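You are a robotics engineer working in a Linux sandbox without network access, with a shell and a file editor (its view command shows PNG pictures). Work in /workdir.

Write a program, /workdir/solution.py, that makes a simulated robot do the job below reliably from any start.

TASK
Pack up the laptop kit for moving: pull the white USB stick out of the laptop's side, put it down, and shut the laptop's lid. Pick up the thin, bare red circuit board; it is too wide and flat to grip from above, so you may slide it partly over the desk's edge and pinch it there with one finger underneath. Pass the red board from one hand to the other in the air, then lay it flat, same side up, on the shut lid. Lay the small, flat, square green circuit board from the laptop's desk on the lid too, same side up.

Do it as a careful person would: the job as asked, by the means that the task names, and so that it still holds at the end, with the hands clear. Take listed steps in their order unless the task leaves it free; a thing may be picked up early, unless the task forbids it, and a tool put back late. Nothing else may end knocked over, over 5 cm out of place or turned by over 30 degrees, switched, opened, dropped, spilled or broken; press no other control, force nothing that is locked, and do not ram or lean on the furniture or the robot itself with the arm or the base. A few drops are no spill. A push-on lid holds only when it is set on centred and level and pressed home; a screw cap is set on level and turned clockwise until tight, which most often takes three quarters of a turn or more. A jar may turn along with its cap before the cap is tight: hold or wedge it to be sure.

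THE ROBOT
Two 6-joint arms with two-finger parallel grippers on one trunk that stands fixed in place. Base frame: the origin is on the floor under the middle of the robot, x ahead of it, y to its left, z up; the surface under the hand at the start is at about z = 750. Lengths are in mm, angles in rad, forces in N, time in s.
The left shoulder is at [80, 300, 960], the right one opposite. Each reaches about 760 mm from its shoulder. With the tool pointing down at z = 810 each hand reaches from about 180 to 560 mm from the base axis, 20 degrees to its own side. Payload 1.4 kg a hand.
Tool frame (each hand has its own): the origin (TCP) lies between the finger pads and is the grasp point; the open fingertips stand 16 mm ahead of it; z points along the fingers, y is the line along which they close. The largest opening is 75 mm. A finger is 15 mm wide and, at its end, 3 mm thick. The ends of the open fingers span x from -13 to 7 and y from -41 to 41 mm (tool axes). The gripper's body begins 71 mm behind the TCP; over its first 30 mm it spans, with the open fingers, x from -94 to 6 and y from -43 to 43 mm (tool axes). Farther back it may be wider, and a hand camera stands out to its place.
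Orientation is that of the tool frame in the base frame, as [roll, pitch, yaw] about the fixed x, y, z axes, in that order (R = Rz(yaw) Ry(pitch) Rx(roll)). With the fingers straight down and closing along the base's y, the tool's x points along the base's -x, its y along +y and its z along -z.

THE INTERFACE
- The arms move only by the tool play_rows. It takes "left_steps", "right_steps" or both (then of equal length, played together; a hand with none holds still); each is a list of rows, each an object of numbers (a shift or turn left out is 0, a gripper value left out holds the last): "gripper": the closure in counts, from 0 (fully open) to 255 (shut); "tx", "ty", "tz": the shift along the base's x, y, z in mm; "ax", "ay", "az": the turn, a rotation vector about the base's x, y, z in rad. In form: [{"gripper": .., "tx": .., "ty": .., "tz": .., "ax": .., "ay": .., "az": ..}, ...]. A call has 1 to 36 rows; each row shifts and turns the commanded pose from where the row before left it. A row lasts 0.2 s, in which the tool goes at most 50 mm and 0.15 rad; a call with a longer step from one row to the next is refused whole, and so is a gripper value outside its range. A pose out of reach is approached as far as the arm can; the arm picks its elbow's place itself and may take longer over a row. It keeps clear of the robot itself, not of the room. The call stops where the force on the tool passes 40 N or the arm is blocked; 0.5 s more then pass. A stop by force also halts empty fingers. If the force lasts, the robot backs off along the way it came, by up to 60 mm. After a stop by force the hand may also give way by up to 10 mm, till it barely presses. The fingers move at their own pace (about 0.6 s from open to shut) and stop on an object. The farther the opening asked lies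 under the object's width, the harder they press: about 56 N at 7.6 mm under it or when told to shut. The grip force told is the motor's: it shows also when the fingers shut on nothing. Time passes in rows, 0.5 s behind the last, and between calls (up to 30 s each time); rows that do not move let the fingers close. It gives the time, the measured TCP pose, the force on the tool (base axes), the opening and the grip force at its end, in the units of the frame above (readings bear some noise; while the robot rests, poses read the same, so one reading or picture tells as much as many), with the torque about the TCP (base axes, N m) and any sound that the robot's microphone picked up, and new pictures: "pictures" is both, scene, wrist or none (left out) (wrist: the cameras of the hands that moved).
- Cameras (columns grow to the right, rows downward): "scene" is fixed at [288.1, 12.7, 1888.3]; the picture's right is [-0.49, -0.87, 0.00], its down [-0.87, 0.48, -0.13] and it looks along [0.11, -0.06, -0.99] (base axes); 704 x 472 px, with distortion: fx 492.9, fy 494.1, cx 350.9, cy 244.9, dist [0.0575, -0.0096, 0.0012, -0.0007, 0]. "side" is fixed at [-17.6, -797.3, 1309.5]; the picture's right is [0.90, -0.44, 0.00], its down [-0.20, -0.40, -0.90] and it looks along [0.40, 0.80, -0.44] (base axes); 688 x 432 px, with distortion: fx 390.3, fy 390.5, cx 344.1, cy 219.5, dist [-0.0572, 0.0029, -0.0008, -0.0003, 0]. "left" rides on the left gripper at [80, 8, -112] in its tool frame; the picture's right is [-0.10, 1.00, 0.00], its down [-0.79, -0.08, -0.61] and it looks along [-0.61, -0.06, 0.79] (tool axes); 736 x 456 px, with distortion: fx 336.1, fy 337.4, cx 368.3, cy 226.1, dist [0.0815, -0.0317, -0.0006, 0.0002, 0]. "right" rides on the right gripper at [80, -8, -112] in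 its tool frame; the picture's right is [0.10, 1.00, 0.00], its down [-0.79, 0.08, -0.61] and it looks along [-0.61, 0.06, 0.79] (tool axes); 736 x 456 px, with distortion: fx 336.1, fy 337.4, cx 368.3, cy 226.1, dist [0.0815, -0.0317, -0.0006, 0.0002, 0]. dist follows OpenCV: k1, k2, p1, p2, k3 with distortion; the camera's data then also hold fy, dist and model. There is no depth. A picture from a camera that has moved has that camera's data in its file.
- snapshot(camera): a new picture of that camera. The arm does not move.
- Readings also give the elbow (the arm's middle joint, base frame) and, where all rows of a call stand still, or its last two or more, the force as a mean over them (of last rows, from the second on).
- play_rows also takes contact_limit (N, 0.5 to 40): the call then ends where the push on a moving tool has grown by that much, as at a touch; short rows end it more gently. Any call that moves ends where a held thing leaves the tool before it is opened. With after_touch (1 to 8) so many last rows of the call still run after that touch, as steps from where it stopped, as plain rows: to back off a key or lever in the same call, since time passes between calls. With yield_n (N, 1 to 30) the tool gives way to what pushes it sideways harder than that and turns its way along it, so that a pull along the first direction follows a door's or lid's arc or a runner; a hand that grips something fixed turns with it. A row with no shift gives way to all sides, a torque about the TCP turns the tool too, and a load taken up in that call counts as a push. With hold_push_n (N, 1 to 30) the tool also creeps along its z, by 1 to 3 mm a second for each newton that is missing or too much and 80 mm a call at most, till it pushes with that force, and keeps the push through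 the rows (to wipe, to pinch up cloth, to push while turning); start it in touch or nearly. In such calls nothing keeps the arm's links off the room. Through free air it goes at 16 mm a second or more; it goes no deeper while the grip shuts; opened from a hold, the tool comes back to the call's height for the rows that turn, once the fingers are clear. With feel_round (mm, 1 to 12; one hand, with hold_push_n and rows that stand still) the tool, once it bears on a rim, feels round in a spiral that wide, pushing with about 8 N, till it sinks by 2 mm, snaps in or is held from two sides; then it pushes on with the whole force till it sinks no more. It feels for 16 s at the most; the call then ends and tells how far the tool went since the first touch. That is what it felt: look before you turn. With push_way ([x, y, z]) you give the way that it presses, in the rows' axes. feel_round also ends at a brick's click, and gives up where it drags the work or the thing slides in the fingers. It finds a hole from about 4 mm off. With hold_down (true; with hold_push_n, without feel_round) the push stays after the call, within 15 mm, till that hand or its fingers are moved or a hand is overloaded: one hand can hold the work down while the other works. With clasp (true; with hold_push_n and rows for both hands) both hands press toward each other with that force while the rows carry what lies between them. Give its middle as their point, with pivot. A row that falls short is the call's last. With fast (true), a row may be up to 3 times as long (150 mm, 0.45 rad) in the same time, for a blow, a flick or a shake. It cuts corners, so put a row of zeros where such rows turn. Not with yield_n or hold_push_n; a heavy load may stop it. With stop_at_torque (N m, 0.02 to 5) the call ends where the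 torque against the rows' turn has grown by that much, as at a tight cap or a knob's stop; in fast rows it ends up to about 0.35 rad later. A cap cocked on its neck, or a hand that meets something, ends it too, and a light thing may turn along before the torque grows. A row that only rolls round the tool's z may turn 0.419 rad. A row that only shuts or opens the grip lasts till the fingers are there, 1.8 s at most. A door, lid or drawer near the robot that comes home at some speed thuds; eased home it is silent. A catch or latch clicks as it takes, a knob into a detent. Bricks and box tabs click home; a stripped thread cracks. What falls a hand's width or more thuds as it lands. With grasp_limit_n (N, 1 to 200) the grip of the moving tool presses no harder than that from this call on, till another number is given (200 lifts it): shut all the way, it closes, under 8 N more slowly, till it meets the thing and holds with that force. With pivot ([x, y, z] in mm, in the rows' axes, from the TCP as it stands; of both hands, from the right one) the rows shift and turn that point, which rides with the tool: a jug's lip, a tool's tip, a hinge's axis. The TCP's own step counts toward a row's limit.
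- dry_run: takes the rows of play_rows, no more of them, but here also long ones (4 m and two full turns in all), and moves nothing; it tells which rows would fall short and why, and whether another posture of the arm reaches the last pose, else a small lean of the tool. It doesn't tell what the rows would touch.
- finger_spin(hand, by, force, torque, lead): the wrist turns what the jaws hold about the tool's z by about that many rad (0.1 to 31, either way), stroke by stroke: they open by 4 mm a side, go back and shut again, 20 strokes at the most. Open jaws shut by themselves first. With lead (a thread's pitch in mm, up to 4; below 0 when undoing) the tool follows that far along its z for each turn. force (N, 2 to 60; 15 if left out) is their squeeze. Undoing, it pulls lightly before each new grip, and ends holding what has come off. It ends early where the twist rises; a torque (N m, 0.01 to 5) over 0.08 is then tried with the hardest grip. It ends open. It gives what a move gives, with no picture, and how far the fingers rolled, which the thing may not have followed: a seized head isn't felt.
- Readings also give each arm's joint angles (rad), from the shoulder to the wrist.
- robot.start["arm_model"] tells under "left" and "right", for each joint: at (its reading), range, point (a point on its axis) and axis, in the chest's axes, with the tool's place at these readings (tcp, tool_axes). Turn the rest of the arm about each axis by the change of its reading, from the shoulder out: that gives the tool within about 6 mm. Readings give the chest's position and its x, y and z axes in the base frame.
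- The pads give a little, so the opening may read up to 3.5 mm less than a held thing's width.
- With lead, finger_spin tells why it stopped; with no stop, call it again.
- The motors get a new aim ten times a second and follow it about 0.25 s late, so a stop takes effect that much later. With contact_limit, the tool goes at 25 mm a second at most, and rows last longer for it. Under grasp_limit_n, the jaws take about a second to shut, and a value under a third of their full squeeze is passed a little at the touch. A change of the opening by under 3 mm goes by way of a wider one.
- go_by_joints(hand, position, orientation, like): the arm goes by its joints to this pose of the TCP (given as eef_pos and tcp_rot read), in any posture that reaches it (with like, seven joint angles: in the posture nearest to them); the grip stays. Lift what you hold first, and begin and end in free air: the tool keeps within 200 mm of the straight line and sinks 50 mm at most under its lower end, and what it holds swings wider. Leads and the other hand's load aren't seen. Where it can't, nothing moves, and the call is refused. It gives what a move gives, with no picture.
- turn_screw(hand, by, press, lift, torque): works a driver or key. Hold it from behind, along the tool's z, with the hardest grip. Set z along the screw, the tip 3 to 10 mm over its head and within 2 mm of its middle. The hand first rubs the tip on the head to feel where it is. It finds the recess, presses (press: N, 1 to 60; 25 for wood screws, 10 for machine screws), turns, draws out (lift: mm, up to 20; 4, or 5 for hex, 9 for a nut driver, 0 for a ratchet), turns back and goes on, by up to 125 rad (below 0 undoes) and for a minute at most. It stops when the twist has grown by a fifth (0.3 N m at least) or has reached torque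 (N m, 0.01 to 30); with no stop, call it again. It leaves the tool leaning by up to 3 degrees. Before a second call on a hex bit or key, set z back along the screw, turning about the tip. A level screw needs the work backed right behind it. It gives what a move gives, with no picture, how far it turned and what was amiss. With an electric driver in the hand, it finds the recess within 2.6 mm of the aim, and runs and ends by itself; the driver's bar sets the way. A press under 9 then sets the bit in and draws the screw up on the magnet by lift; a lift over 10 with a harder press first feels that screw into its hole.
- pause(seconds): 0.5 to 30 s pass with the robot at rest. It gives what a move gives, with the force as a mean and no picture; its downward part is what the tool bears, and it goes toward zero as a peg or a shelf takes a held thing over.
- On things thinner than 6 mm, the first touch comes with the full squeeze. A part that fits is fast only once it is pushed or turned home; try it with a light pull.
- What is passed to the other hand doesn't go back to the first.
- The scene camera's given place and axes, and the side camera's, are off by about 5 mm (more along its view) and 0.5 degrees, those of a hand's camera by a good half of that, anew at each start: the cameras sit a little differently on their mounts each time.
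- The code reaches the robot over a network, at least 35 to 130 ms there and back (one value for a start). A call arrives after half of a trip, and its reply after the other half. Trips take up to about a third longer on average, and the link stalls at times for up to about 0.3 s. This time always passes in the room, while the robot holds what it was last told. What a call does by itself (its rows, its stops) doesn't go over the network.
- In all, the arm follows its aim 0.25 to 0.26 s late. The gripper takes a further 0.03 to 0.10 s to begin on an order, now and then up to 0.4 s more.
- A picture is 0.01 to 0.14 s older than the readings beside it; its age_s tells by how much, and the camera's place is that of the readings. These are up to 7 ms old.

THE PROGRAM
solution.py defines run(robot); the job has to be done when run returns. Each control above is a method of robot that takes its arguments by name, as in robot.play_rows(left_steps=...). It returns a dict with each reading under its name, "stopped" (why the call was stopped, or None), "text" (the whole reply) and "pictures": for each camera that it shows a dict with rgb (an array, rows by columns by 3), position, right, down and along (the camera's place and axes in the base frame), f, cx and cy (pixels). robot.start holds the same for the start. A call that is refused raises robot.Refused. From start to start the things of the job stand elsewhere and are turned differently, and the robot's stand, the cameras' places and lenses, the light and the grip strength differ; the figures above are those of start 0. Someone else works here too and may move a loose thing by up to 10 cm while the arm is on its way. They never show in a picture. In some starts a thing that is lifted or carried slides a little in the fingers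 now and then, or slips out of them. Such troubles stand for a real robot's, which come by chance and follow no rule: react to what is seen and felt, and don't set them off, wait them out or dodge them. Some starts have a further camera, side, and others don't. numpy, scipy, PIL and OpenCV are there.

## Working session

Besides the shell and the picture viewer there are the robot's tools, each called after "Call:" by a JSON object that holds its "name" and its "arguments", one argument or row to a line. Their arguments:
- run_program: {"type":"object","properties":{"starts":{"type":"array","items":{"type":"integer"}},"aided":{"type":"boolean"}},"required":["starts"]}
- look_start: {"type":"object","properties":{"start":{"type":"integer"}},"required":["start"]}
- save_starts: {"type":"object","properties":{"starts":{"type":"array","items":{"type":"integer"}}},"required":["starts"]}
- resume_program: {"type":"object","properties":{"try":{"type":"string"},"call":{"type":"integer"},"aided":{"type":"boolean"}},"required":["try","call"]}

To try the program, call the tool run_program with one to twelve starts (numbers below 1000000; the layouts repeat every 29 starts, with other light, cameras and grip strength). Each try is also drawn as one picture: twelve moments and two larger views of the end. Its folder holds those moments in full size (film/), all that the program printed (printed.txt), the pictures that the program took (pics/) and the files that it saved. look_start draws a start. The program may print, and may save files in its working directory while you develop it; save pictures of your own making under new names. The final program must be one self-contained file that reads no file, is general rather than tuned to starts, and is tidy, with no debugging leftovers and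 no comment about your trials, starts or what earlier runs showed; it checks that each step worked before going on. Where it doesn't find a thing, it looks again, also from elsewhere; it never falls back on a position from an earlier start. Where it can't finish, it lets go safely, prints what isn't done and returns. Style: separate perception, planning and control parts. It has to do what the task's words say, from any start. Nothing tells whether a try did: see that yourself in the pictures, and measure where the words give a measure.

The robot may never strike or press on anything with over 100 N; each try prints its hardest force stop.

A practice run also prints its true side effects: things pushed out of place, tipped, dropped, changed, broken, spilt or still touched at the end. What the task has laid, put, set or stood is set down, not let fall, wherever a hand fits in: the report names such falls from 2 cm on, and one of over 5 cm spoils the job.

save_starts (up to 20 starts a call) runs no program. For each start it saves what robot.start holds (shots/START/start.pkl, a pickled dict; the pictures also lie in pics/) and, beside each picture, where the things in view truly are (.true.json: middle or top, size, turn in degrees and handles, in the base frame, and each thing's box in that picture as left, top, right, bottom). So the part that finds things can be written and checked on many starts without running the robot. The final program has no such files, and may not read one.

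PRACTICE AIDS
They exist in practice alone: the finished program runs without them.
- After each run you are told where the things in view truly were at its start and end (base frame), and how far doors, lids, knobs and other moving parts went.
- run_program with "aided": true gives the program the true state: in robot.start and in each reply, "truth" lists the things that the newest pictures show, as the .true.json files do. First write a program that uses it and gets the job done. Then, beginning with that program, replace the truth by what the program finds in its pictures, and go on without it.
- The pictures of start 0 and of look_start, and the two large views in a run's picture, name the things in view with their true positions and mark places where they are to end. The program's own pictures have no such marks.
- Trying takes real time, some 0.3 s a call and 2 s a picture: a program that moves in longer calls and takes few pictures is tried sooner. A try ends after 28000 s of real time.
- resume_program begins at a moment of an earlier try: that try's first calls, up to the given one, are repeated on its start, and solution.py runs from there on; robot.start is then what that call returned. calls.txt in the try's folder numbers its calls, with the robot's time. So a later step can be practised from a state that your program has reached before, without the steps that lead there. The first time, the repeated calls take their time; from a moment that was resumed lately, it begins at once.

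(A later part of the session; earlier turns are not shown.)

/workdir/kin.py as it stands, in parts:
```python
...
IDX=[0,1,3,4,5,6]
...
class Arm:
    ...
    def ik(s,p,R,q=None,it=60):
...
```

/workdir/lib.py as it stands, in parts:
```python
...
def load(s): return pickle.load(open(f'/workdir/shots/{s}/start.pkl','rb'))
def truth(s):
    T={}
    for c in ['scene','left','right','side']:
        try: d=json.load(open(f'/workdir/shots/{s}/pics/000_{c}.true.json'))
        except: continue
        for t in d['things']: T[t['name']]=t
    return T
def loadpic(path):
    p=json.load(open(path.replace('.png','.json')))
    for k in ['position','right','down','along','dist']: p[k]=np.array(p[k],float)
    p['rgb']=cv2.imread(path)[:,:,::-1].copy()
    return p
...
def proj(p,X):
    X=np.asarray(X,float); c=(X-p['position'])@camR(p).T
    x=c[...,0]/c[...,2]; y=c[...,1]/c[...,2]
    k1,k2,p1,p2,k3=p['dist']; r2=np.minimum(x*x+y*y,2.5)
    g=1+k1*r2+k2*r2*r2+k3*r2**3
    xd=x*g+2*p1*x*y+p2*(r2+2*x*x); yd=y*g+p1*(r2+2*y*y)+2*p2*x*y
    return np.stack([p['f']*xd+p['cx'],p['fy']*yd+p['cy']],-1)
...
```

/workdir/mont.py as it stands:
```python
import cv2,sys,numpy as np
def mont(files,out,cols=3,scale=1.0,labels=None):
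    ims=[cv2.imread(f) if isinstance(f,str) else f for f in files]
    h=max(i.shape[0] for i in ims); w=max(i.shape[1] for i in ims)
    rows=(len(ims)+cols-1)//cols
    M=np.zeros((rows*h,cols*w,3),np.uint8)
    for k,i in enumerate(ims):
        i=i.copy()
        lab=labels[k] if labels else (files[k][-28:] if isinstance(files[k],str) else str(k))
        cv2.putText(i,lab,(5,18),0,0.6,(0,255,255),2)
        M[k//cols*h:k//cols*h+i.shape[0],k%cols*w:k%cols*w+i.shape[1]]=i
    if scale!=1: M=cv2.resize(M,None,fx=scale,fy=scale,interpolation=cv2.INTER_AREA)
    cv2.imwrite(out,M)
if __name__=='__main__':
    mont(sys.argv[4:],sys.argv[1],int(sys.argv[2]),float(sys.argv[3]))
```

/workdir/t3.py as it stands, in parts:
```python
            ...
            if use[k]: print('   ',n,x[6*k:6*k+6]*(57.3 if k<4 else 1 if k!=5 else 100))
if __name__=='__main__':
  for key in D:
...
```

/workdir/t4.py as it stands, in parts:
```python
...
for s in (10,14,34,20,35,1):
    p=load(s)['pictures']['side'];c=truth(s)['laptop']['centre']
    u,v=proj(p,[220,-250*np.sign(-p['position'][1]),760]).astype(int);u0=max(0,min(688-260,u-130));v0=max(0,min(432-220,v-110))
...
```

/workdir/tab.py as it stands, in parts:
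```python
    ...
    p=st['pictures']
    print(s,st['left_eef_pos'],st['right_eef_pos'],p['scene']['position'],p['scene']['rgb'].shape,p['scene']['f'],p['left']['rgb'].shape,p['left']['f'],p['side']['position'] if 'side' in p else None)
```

View /workdir/v/a.png

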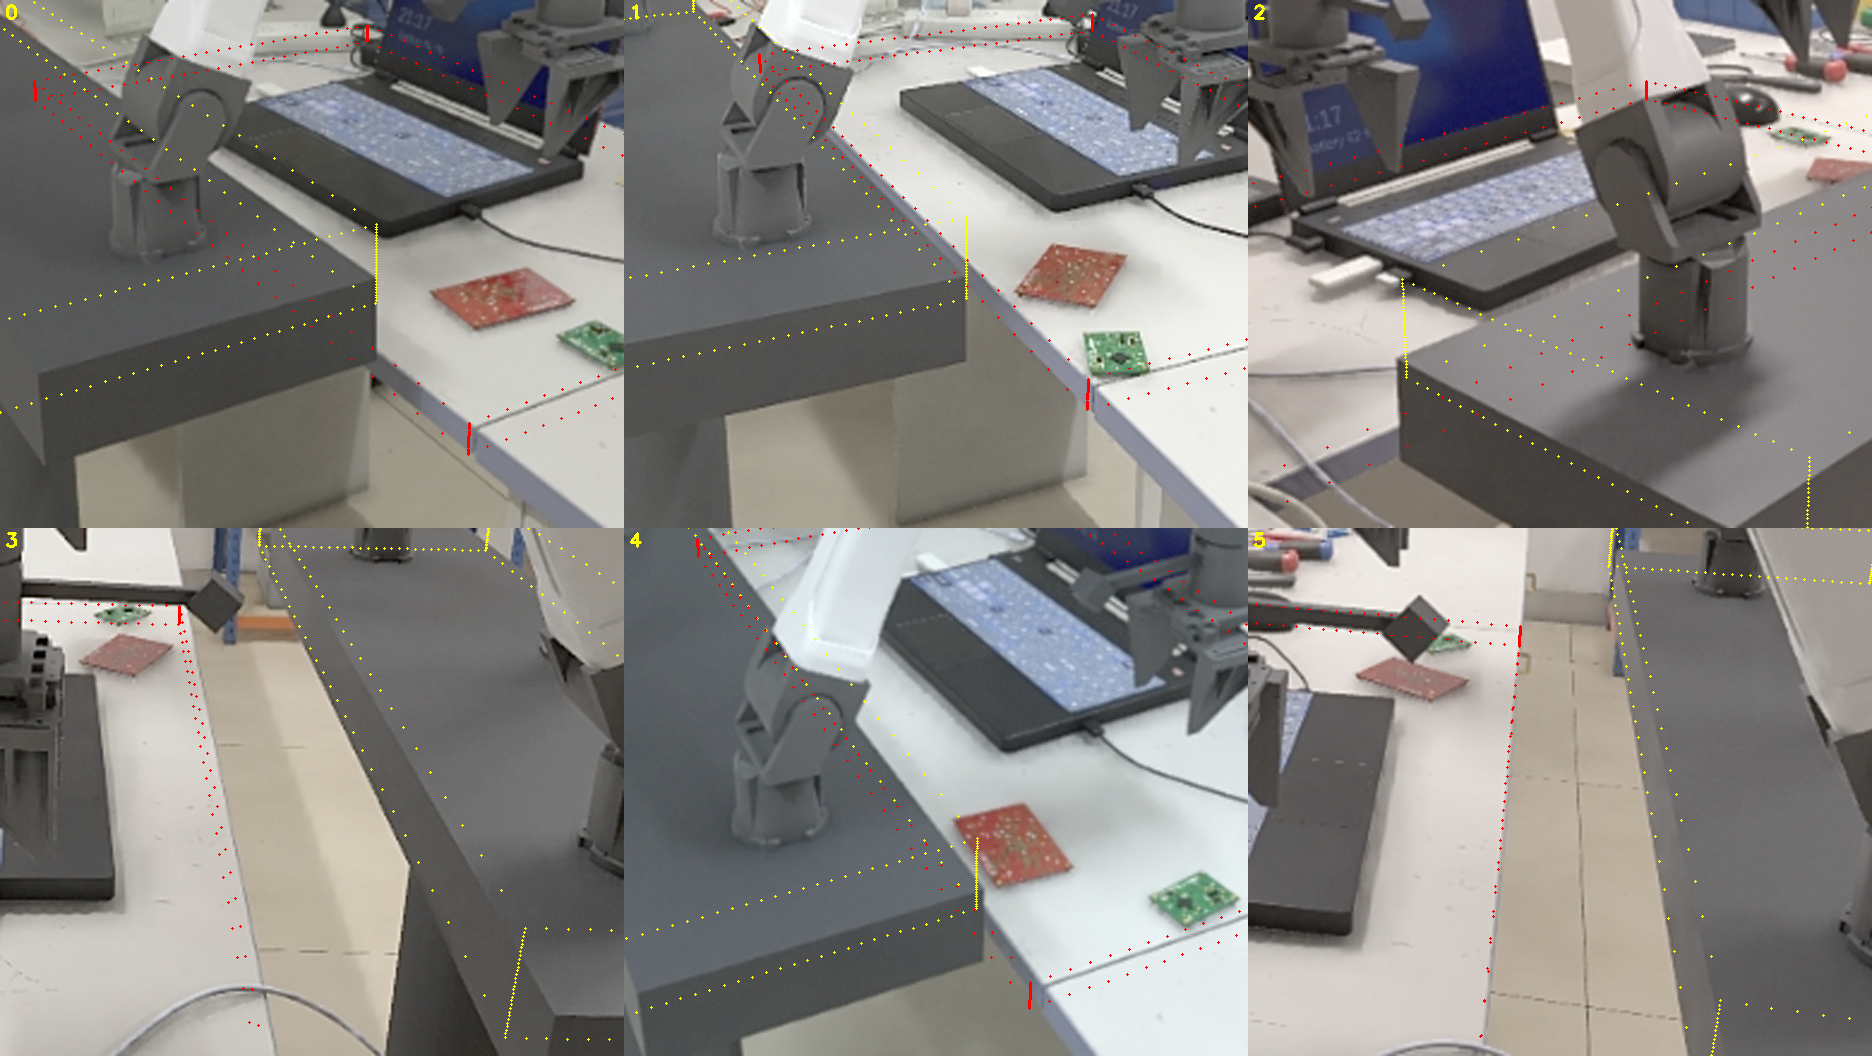

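```bash
cd /workdir; cat > t5.py <<'E'
from lib import *; from mont import mont
def plane(p,o,a,b,ra,rb,res=0.4,step=20):
    A=np.arange(ra[0],ra[1],res);B=np.arange(rb[0],rb[1],res)
    X=o+A[None,:,None]*np.array(a,float)+B[:,None,None]*np.array(b,float)
    uv=proj(p,X).astype(np.float32);im=cv2.remap(p['rgb'][:,:,::-1],uv[...,0],uv[...,1],cv2.INTER_CUBIC)
    im=(255*(im/255.)**0.6).astype(np.uint8);ov=im.copy()
    for x in range(int(np.ceil(ra[0]/step))*step,ra[1],step):
        c=int((x-ra[0])/res);cv2.line(ov,(c,0),(c,9999),(0,255,255),1);cv2.putText(ov,str(x),(c,im.shape[0]-4),0,0.35,(0,0,255),1);cv2.putText(im,str(x),(c,im.shape[0]-4),0,0.35,(0,0,255),1)
    for x in range(int(np.ceil(rb[0]/step))*step,rb[1],step):
        c=int((x-rb[0])/res);cv2.line(ov,(0,c),(9999,c),(0,255,255),1);cv2.putText(ov,str(x),(0,c),0,0.35,(0,0,255),1);cv2.putText(im,str(x),(0,c),0,0.35,(0,0,255),1)
    return cv2.addWeighted(im,.75,ov,.25,0)
if __name__=='__main__':
    L=[]
    for s,yy in ((20,50),(22,0),(25,50)):
        st=load(s);L.append(plane(st['pictures']['side'],np.array(st['left_eef_pos'])+[0,yy,0],[-1,0,0],[0,0,-1],(-180,110),(-290,40),0.47))
    mont(L,'v/a.png',3)
E
python3 t5.py
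python3 -c "
from lib import *
p=load(0)['pictures']['right']; cv2.imwrite('v/b.png',cv2.resize(p['rgb'][:170,130:530,::-1],None,fx=4,fy=4,interpolation=cv2.INTER_CUBIC))"
```

```text
(no output)
```

View /workdir/v/a.png

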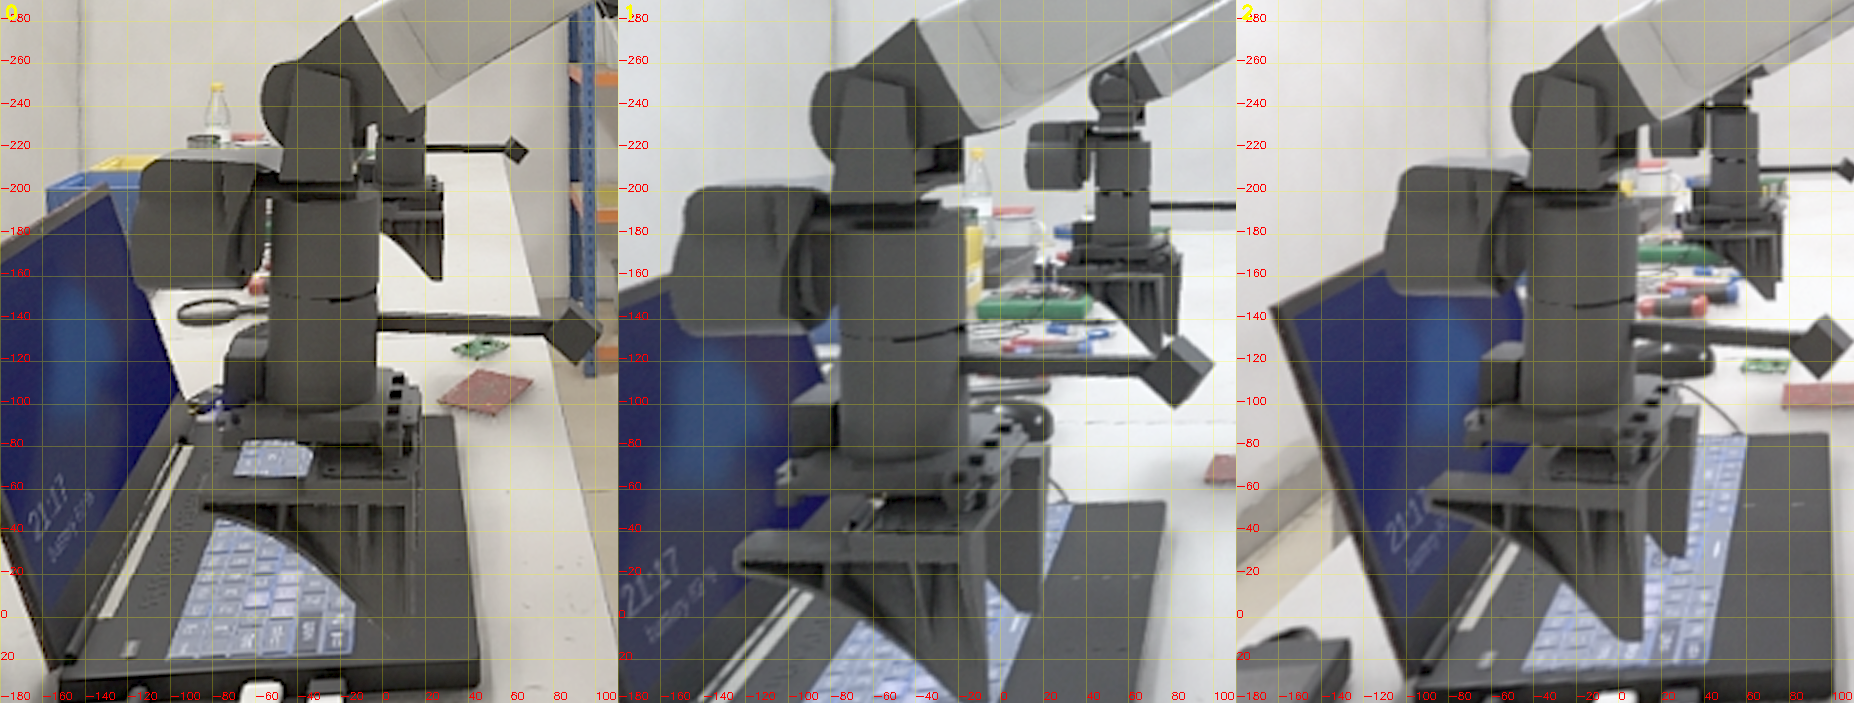

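View /workdir/v/b.png

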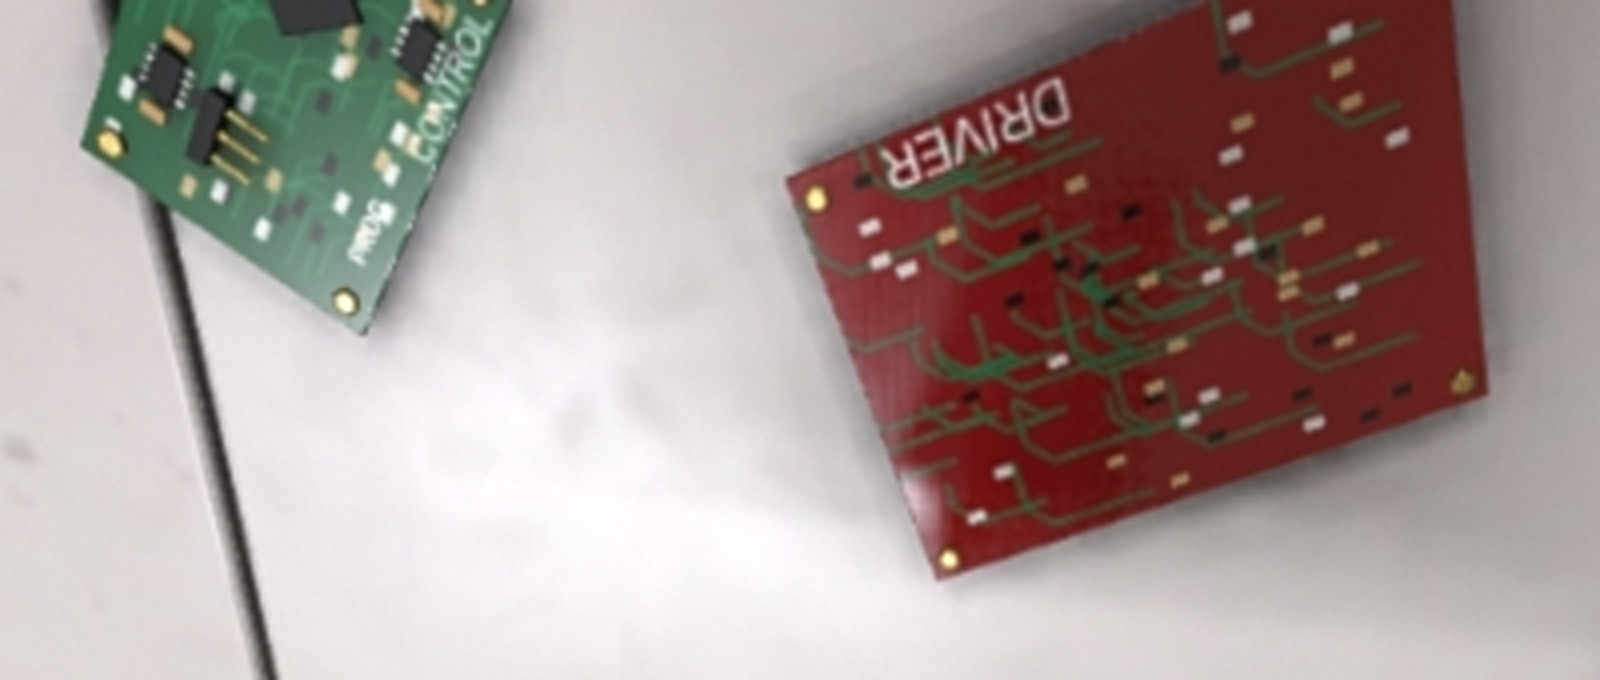

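```bash
cd /workdir; cat > t6.py <<'E'
from lib import *; from kin import *
np.set_printoptions(precision=2,suppress=True,linewidth=170)
for s in (0,2,8,17):
    st,log=pickle.load(open(f'runs/004_start{s}/cal.pkl','rb'))
    for side in ('left','right'):
        a=Arm(st,side);Q=[];Lg=[]
        for sd,pc,Rc,r in log:
            if sd!=side: continue
            q=a.ik(np.array(r[side+'_eef_pos']),Rot.from_euler('xyz',r[side+'_tcp_rot']).as_matrix(),np.array(r[side+'_joint angles'])[IDX])[0]
            Q.append(q);Lg.append(a.ik(pc,Rc,q)[0]-q)
        Q=np.array(Q);Lg=np.degrees(Lg)[1:];S=np.sign(np.diff(Q,axis=0))
        out=[np.polyfit(S[:,j],Lg[:,j],1) for j in range(6)]
        print(s,side,'band',np.array([o[0] for o in out]),'bias',np.array([o[1] for o in out]),'res',np.array([np.std(Lg[:,j]-np.polyval(out[j],S[:,j])) for j in range(6)]))
    if s==8:
        for side in ('left','right'):
            M=np.max([r['pictures'][sd]['rgb'] for sd,_,_,r in log if sd==side][:7],0)
            cv2.imwrite(f'v/{side}.png',M[:,:,::-1])
a=cv2.imread('v/left.png');b=cv2.imread('v/right.png')
z=lambda im:cv2.resize(im[155:235,250:495],None,fx=3,fy=3,interpolation=cv2.INTER_CUBIC)
from mont import mont
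mont([a,b,z(a),z(b)],'v/a.png',2)
E
python3 t6.py
```

```text
0 left band [0.07 0.55 0.43 0.14 0.26 0.27] bias [-0.02  0.03 -0.07  0.05  0.03 -0.04] res [0.11 0.19 0.2  0.2  0.17 0.13]
0 right band [0.1  0.58 0.48 0.19 0.39 0.22] bias [ 0.01  0.03 -0.11  0.07 -0.02 -0.02] res [0.1  0.21 0.23 0.2  0.11 0.14]
2 left band [0.12 0.46 0.47 0.23 0.38 0.2 ] bias [-0.04  0.02 -0.05  0.02 -0.02  0.04] res [0.1  0.32 0.19 0.19 0.19 0.15]
2 right band [0.1  0.64 0.4  0.2  0.37 0.32] bias [-0.01 -0.   -0.04 -0.01 -0.01  0.04] res [0.13 0.21 0.28 0.24 0.15 0.1 ]
8 left band [0.1  0.58 0.45 0.25 0.35 0.21] bias [-0.03  0.11 -0.15  0.05  0.02  0.02] res [0.13 0.21 0.18 0.2  0.17 0.14]
8 right band [0.08 0.23 0.23 0.16 0.41 0.21] bias [-0.02  0.07 -0.21  0.22 -0.07  0.01] res [0.1  0.6  0.45 0.52 0.12 0.16]
17 left band [0.07 0.46 0.44 0.09 0.26 0.21] bias [-0.01 -0.01 -0.05  0.06 -0.01 -0.04] res [0.06 0.26 0.19 0.22 0.13 0.14]
17 right band [0.06 0.52 0.4  0.24 0.37 0.24] bias [-0.   -0.02 -0.07  0.04 -0.05  0.08] res [0.12 0.2  0.19 0.25 0.14 0.11]
```

View /workdir/v/a.png

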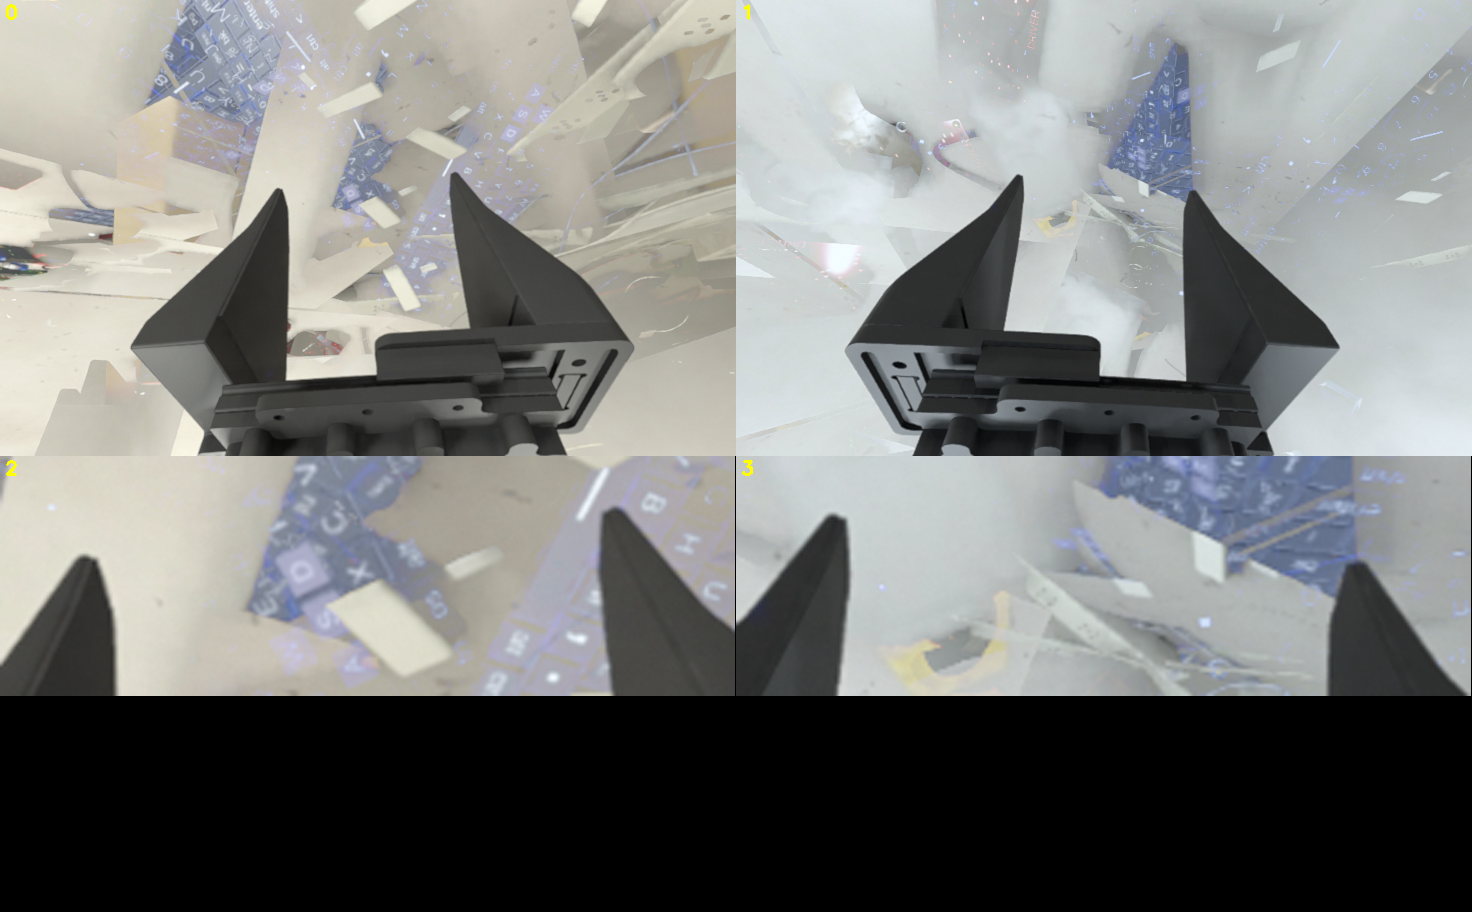

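```bash
mkdir -p /workdir/src; cd /workdir; cat > src/a_head.py <<'E'
"""Pack up the laptop kit: unplug the stick, shut the lid, lay both boards on it.

Lengths are in mm and angles in rad; poses are 4 x 4 matrices in the base frame.
The parts are: geometry, perception, arm model, planning, control and the job.
"""
import itertools

import cv2
import numpy as np
from scipy.optimize import least_squares
from scipy.spatial.transform import Rotation

# The things' own measures. A flat thing's frame lies in the middle of its top
# face, with x along the first of its two lengths. The laptop's frame lies in
# the middle of its keyboard, with x toward the hinge.
KEYBOARD = (114.0, 341.0)
DECK_HEIGHT = 22.5
RED_BOARD = (100.0, 70.0)
GREEN_BOARD = (60.0, 44.0)
BOARD_HEIGHT = 4.6
STICK = (24.0, 50.0)
STICK_HEIGHT = 15.0

# The robot's own measures.
NOMINAL_DESK = 750.0
FULL_GAP = 75.0
FINGERTIP = np.array([5.0, 39.0, 16.0])


class Trouble(Exception):
    """A step cannot be done."""


# ======================================================================
# Geometry
# ======================================================================

X, Y, Z = np.eye(3)


def unit(vector):
    vector = np.asarray(vector, float)
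    return vector / np.linalg.norm(vector, axis=-1, keepdims=True)


def turn(vector):
    """The matrix of a rotation vector."""
    return cv2.Rodrigues(np.asarray(vector, float))[0]


def turn_vector(matrix):
    return Rotation.from_matrix(matrix).as_rotvec()


def pose(position=(0, 0, 0), axes=np.eye(3)):
    result = np.eye(4)
    result[:3, :3], result[:3, 3] = axes, position
    return result


def flat_pose(x, y, z, yaw):
    return pose((x, y, z), turn(yaw * Z))


def yaw_of(frame):
    return np.arctan2(frame[1, 0], frame[0, 0])


def inverse(frame):
    return pose(-frame[:3, :3].T @ frame[:3, 3], frame[:3, :3].T)


def place(frame, points):
    """Points of a frame, given in its parent."""
    return np.asarray(points, float) @ frame[:3, :3].T + frame[:3, 3]


def shifted(frame, shift):
    return pose(shift) @ frame


def nudged(frame, change):
    """A frame shifted and turned about its own origin by six numbers."""
    return pose(frame[:3, 3] + change[:3], turn(change[3:]) @ frame[:3, :3])


def difference(start, end):
    """The six numbers that nudge one frame into another."""
    return np.r_[end[:3, 3] - start[:3, 3], turn_vector(end[:3, :3] @ start[:3, :3].T)]


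def wrap(angle, period=2 * np.pi):
    return (angle + period / 2) % period - period / 2


def corners(size):
    """A rectangle's corners in its own frame, counter-clockwise."""
    return np.array([[1, 1, 0], [-1, 1, 0], [-1, -1, 0], [1, -1, 0]]) * np.r_[size, 0] / 2
E
cat > src/b_see.py <<'E'


# ======================================================================
# Perception
# ======================================================================

class View:
    """A picture, the best known pose of its camera, and the pixels that show the room."""

    def __init__(self, picture, frame=None, hidden=None):
        self.rgb = np.asarray(picture["rgb"])[:, :, :3].astype(np.float32)
        self.lens = np.array([[picture["f"], 0, picture["cx"]],
                              [0, picture.get("fy", picture["f"]), picture["cy"]], [0, 0, 1.0]])
        self.distortion = np.array(picture.get("dist", np.zeros(5)), float)
        self.frame = self.given_frame(picture) if frame is None else frame
        self.clear = np.ones(self.rgb.shape[:2], np.float32)
        if hidden is not None:
            self.clear[hidden] = 0

    @staticmethod
    def given_frame(picture):
        left, _, right = np.linalg.svd(np.array([picture[k] for k in ("right", "down", "along")]).T)
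        return pose(picture["position"], left @ right)

    def project(self, points):
        """The pixels of points; those outside the lens's field go far off the picture."""
        local = place(inverse(self.frame), points)
        depth = np.maximum(local[..., 2], 1e-3)
        x, y = local[..., 0] / depth, local[..., 1] / depth
        k1, k2, p1, p2, k3 = self.distortion
        r2 = np.minimum(x * x + y * y, 2.0)
        gain = 1 + r2 * (k1 + r2 * (k2 + r2 * k3))
        u = x * gain + 2 * p1 * x * y + p2 * (r2 + 2 * x * x)
        v = y * gain + p1 * (r2 + 2 * y * y) + 2 * p2 * x * y
        pixels = np.stack([u, v], -1) * np.diag(self.lens)[:2] + self.lens[:2, 2]
        return np.where((r2 < 2.0)[..., None], pixels, -1e4)

    def bearings(self, pixels):
        """Unit rays through pixels, in the camera's own frame."""
        flat = cv2.undistortPointsIter(np.asarray(pixels, float).reshape(-1, 1, 2), self.lens,
                                       self.distortion, None, None, (3, 20, 1e-8)).reshape(-1, 2)
        return unit(np.c_[flat, np.ones(len(flat))])

    def on_level(self, pixels, height):
        rays, eye = self.bearings(pixels) @ self.frame[:3, :3].T, self.frame[:3, 3]
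        return eye + rays * ((height - eye[2]) / rays[:, 2:])

    @staticmethod
    def sample(image, pixels):
        pixels = pixels.astype(np.float32)
        return cv2.remap(image, pixels[..., 0], pixels[..., 1], cv2.INTER_LINEAR)

    def colours(self):
        """Smoothed red, green and blue, with the colour cast of the light taken out."""
        smooth = cv2.GaussianBlur(self.rgb, (0, 0), 0.8)
        pixels = smooth[::4, ::4].reshape(-1, 3)
        level = pixels.mean(1)
        pale = (np.ptp(pixels, axis=1) < 0.22 * level) & (level > 90) & (pixels.max(1) < 250)
        white = np.median(pixels[pale], 0) if pale.sum() > 300 else np.ones(3)
        return cv2.split(smooth * (white.mean() / white).astype(np.float32))


def ramp(value, low, high):
    return np.clip((value - low) / (high - low), 0, 1)


def redness(view):
    red, green, blue = view.colours()
    return ramp((red - np.maximum(green, blue)) / (red + 20), 0.08, 0.22)


def greenness(view):
    red, green, blue = view.colours()
    return ramp((green - np.maximum(red, 0.85 * blue + 0.15 * red)) / (green + 20), 0.04, 0.16)


def keyboard_blue(view):
    red, green, blue = view.colours()
    return ramp(blue - red, 10, 22) * ramp(green / (blue + 1), 0.42, 0.55) * ramp(green, 45, 70)


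def search_rectangle(view, likeness, size, plane, reach, yaws, step=2.0):
    """The place in a plane where a rectangle of this likeness fits best, and how well (0 to 1).

    The search covers +-reach round the plane's origin.
    """
    border = 8.0
    half = int((np.hypot(*size) / 2 + border) / step) + 1
    counts = [int(r / step) for r in reach]
    grid = np.stack(np.meshgrid(*[np.arange(-n - half, n + half + 1) * step for n in counts],
                                [0.0], indexing="ij"), -1)[:, :, 0]
    pixels = view.project(place(plane, grid))
    seen = view.sample(view.clear, pixels)
    like = view.sample(likeness, pixels) * seen
    u, v = np.mgrid[-half:half + 1, -half:half + 1] * step
    best = (plane, -1.0)
    for yaw in yaws:
        out = np.maximum(abs(u * np.cos(yaw) + v * np.sin(yaw)) - size[0] / 2,
                         abs(v * np.cos(yaw) - u * np.sin(yaw)) - size[1] / 2)
        inside, ring = out < 0, (out >= 0) & (out < border)
        kernel = ((inside * 1.0 - ring) / inside.sum()).astype(np.float32)
        fit = cv2.matchTemplate(like - 0.25 * seen, kernel, cv2.TM_CCORR)
        i, j = np.unravel_index(fit.argmax(), fit.shape)
        if fit[i, j] > best[1]:
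            best = (plane @ flat_pose((i - counts[0]) * step, (j - counts[1]) * step, 0, yaw), fit[i, j])
    return best


def edge_points(view, start, end, outward, span, likeness=None, count=24):
    """Pixels of the edge that runs within span pixels of a line between two points.

    With a likeness the edge is where that falls off outward, else where the colour changes most.
    """
    along = start + np.linspace(0.05, 0.95, count)[:, None] * (end - start)
    middle = view.project(along)
    tangent = view.project(along + 0.01 * (end - start)) - middle
    normal = tangent[:, ::-1] * [1, -1] / (np.linalg.norm(tangent, axis=1, keepdims=True) + 1e-9)
    normal *= np.sign(((view.project(along + outward) - middle) * normal).sum(1))[:, None]
    offsets = np.arange(-span - 1.5, span + 1.6, 0.5)
    pixels = middle[:, None] + normal[:, None] * offsets[None, :, None]
    sideways = normal[:, None, ::-1] * [1, -1]
    image = view.rgb if likeness is None else likeness
    profile = np.mean([view.sample(image, pixels + k * sideways) for k in (-2, -1, 0, 1, 2)], 0)
    if likeness is None:
        slope = np.linalg.norm(profile[:, 4:] - profile[:, :-4], axis=2) / 120
    else:
        slope = cv2.blur(profile, (9, 1))
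        slope = 3 * (slope[:, :-4] - slope[:, 4:])
    seen = cv2.erode(view.sample(view.clear, pixels), np.ones((1, 9)))[:, 2:-2] > 0.99
    slope = np.where(seen, slope, 0)
    rows, peak = np.arange(count), slope[:, 1:-1].argmax(1) + 1
    before, top, after = (slope[rows, peak + k] for k in (-1, 0, 1))
    good = (top > 0.2) & (top >= np.maximum(before, after)) & (np.minimum(before, after) > 0)
    fine = 0.25 * (before - after) / np.minimum(before - 2 * top + after, -1e-6)
    return (middle + normal * (offsets[peak + 2] + fine)[:, None])[good]


def outline_rays(view, frame, size, span, likeness=None):
    """For each side of a rectangle, the camera's rays to its edge."""
    points = corners(size)
    rays = []
    for start, end in zip(points, np.roll(points, -1, 0)):
        pixels = edge_points(view, place(frame, start), place(frame, end),
                             frame[:3, :3] @ unit(start + end), span, likeness)
        rays.append(view.bearings(pixels) if len(pixels) else np.zeros((0, 3)))
    return rays


def outline_misses(in_camera, size, rays):
    """For each side, the angles by which its rays miss a rectangle (positive outside)."""
    points = place(in_camera, corners(size))
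    normals = unit(np.cross(points, np.roll(points, -1, 0)))
    return [side @ normal for side, normal in zip(rays, normals)]


class Outline:
    """A rectangle fitted to its edges in one picture."""

    def __init__(self, view, likeness, size, guess, freedom, spans=(10, 5)):
        """freedom holds how far each of the six numbers of the pose may lie from the guess."""
        self.size, self.frame, self.rays = size, guess, []
        focal, to_camera, change = view.lens[0, 0], inverse(view.frame), np.zeros(6)

        def misses(change):
            frame = to_camera @ nudged(guess, change * freedom)
            return np.concatenate(outline_misses(frame, size, self.rays)) * focal

        for span, image in [(span, likeness) for span in spans] + [(3, None), (2, None)]:
            self.rays = outline_rays(view, self.frame, size, span, image)
            scale = 0.2 * span
            change = least_squares(lambda c: np.r_[scale * np.arcsinh(misses(c) / scale), 0.7 * c],
                                   change, loss="soft_l1", f_scale=scale, max_nfev=15).x
            self.frame = nudged(guess, change * freedom)
        self.in_camera = to_camera @ self.frame
        self.rays = [side[abs(miss) * focal < 0.9] for side, miss
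                     in zip(self.rays, outline_misses(self.in_camera, size, self.rays))]
        self.support = np.array([len(side) for side in self.rays])

    def sides_seen(self, points=6):
        return int((self.support >= points).sum())


def find_keyboard(view, guess, reach, yaw_range, freedom):
    """The keyboard's outline near a guess, or None."""
    likeness = keyboard_blue(view)
    yaws = np.arange(-yaw_range, yaw_range + 0.01, 0.05)
    rough, fit = search_rectangle(view, likeness, KEYBOARD, guess, reach, yaws, 3.0)
    if fit < 0.12:
        return None
    outline = Outline(view, likeness, KEYBOARD, rough, np.array(freedom), (25, 14, 6))
    return outline if outline.sides_seen(4) >= 3 else None


def finger_silhouette(views):
    """Where the open fingers are in a hand camera: they alone stay dark in all its pictures."""
    brightest = cv2.GaussianBlur(np.max([view.rgb.max(2) for view in views], 0), (0, 0), 0.5)
    return brightest


def find_fingertip(brightest, near):
    """The pixel of the end of a finger that points up in the picture, or None."""
    zoom, half = 4, 24
    left, top = np.round(near).astype(int) - half
    patch = cv2.resize(brightest[top:top + 2 * half + 12, left:left + 2 * half], None,
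                       fx=zoom, fy=zoom, interpolation=cv2.INTER_CUBIC)
    dark = np.percentile(patch, 4)
    level = np.percentile(patch, 60)
    for _ in range(2):
        _, labels = cv2.connectedComponents((patch < (dark + level) / 2).astype(np.uint8))
        at_foot = labels[-1][labels[-1] > 0]
        if not len(at_foot):
            return None
        rows, columns = np.nonzero(labels == np.bincount(at_foot).argmax())
        first = rows.min()
        if first < 4 * zoom or level < dark + 30:
            return None
        middle = columns[rows < first + 3 * zoom].mean()
        level = np.median(patch[first - 4 * zoom:first - 2 * zoom,
                                max(int(middle) - 3 * zoom, 0):int(middle) + 3 * zoom])
    return np.array([left, top]) + (np.array([middle, first]) + 0.5) / zoom - 0.5
E
cat > S.py <<'E'
import glob,pickle,json
for _f in sorted(glob.glob('/workdir/src/[a-z]_*.py')): exec(compile(open(_f).read(),_f,'exec'))
def load(s): return pickle.load(open(f'/workdir/shots/{s}/start.pkl','rb'))
from lib import truth,loadpic
from mont import mont
np.set_printoptions(precision=2,suppress=True,linewidth=170)
E
cat > t7.py <<'E'
from S import *
from scipy.optimize import least_squares
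out={'left':[],'right':[]}
for s in range(40):
    st=load(s)
    for side in out:
        v=View(st['pictures'][side]);tool=pose(st[side+'_eef_pos'],Rotation.from_euler('xyz',st[side+'_tcp_rot']).as_matrix())
        v.frame=inverse(tool)@v.frame
        b=finger_silhouette([v]);r=[]
        for sg in (-1,1):
            near=v.project(FINGERTIP*[1,sg,1]);t=find_fingertip(b,near);r.append([np.nan]*2 if t is None else t-near)
        out[side].append(np.ravel(r))
for side in out:
    o=np.array(out[side]);print(side,np.nanmean(o,0),np.nanmedian(o,0),np.nanstd(o,0),np.isnan(o).sum(0))
# keyboard in scene pictures
for s in range(0,40,3):
    st=load(s);c=np.array(truth(s)['laptop']['centre'])
    v=View(st['pictures']['scene']);o=find_keyboard(v,flat_pose(470,0,772.5,0),(200,250),0.5,[20,20,8,1e-3,1e-3,.1])
    print(s,None if o is None else (o.frame[:3,3]-c,round(np.degrees(yaw_of(o.frame)),1),o.support))
E
time python3 t7.py
```

```text
left [-0.81 -2.69  1.82 -2.2 ] [-1.57 -1.99  1.67 -1.97] [6.96 5.7  4.47 3.94] [16 16  0  0]
right [-3.06 -1.43  1.87 -1.73] [-3.38 -1.74 -0.59 -1.47] [4.62 4.64 7.6  4.96] [8 8 1 1]
0 (array([ 8.77,  5.51, 15.94]), np.float64(3.3), array([24, 24, 24, 24]))
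3 (array([12.55, 13.72, 25.18]), np.float64(2.9), array([12, 24, 24, 24]))
6 (array([ 0.77, 27.87, 14.16]), np.float64(3.4), array([24, 24, 23, 24]))
9 (array([18.94, 12.02,  0.6 ]), np.float64(3.7), array([24, 24, 24, 24]))
12 (array([-6.55,  4.28, 11.7 ]), np.float64(3.4), array([24, 24, 24, 24]))
15 (array([15.93, 11.36, 13.23]), np.float64(3.6), array([22, 24, 24, 24]))
18 (array([-3.9 , 14.61,  2.1 ]), np.float64(3.5), array([24, 24, 24, 24]))
21 (array([ 1.38, 20.36,  7.32]), np.float64(3.5), array([24, 24, 24, 24]))
24 (array([11.73, -0.74,  1.83]), np.float64(3.4), array([24, 24, 24, 24]))
27 (array([11.39,  8.1 , 11.32]), np.float64(3.3), array([ 7, 24, 24, 24]))
30 (array([ 6.58,  1.64, 37.65]), np.float64(3.1), array([24,  4, 21, 24]))
33 (array([10.86, 26.69, 16.14]), np.float64(3.6), array([24, 24, 24, 24]))
36 (array([20.33, 22.58,  7.09]), np.float64(3.9), array([24, 24, 24, 24]))
39 (array([ 1.76,  6.45, 18.64]), np.float64(3.1), array([24, 24, 24, 24]))
real	0m2.949s
user	0m2.733s
sys	0m0.293s
```

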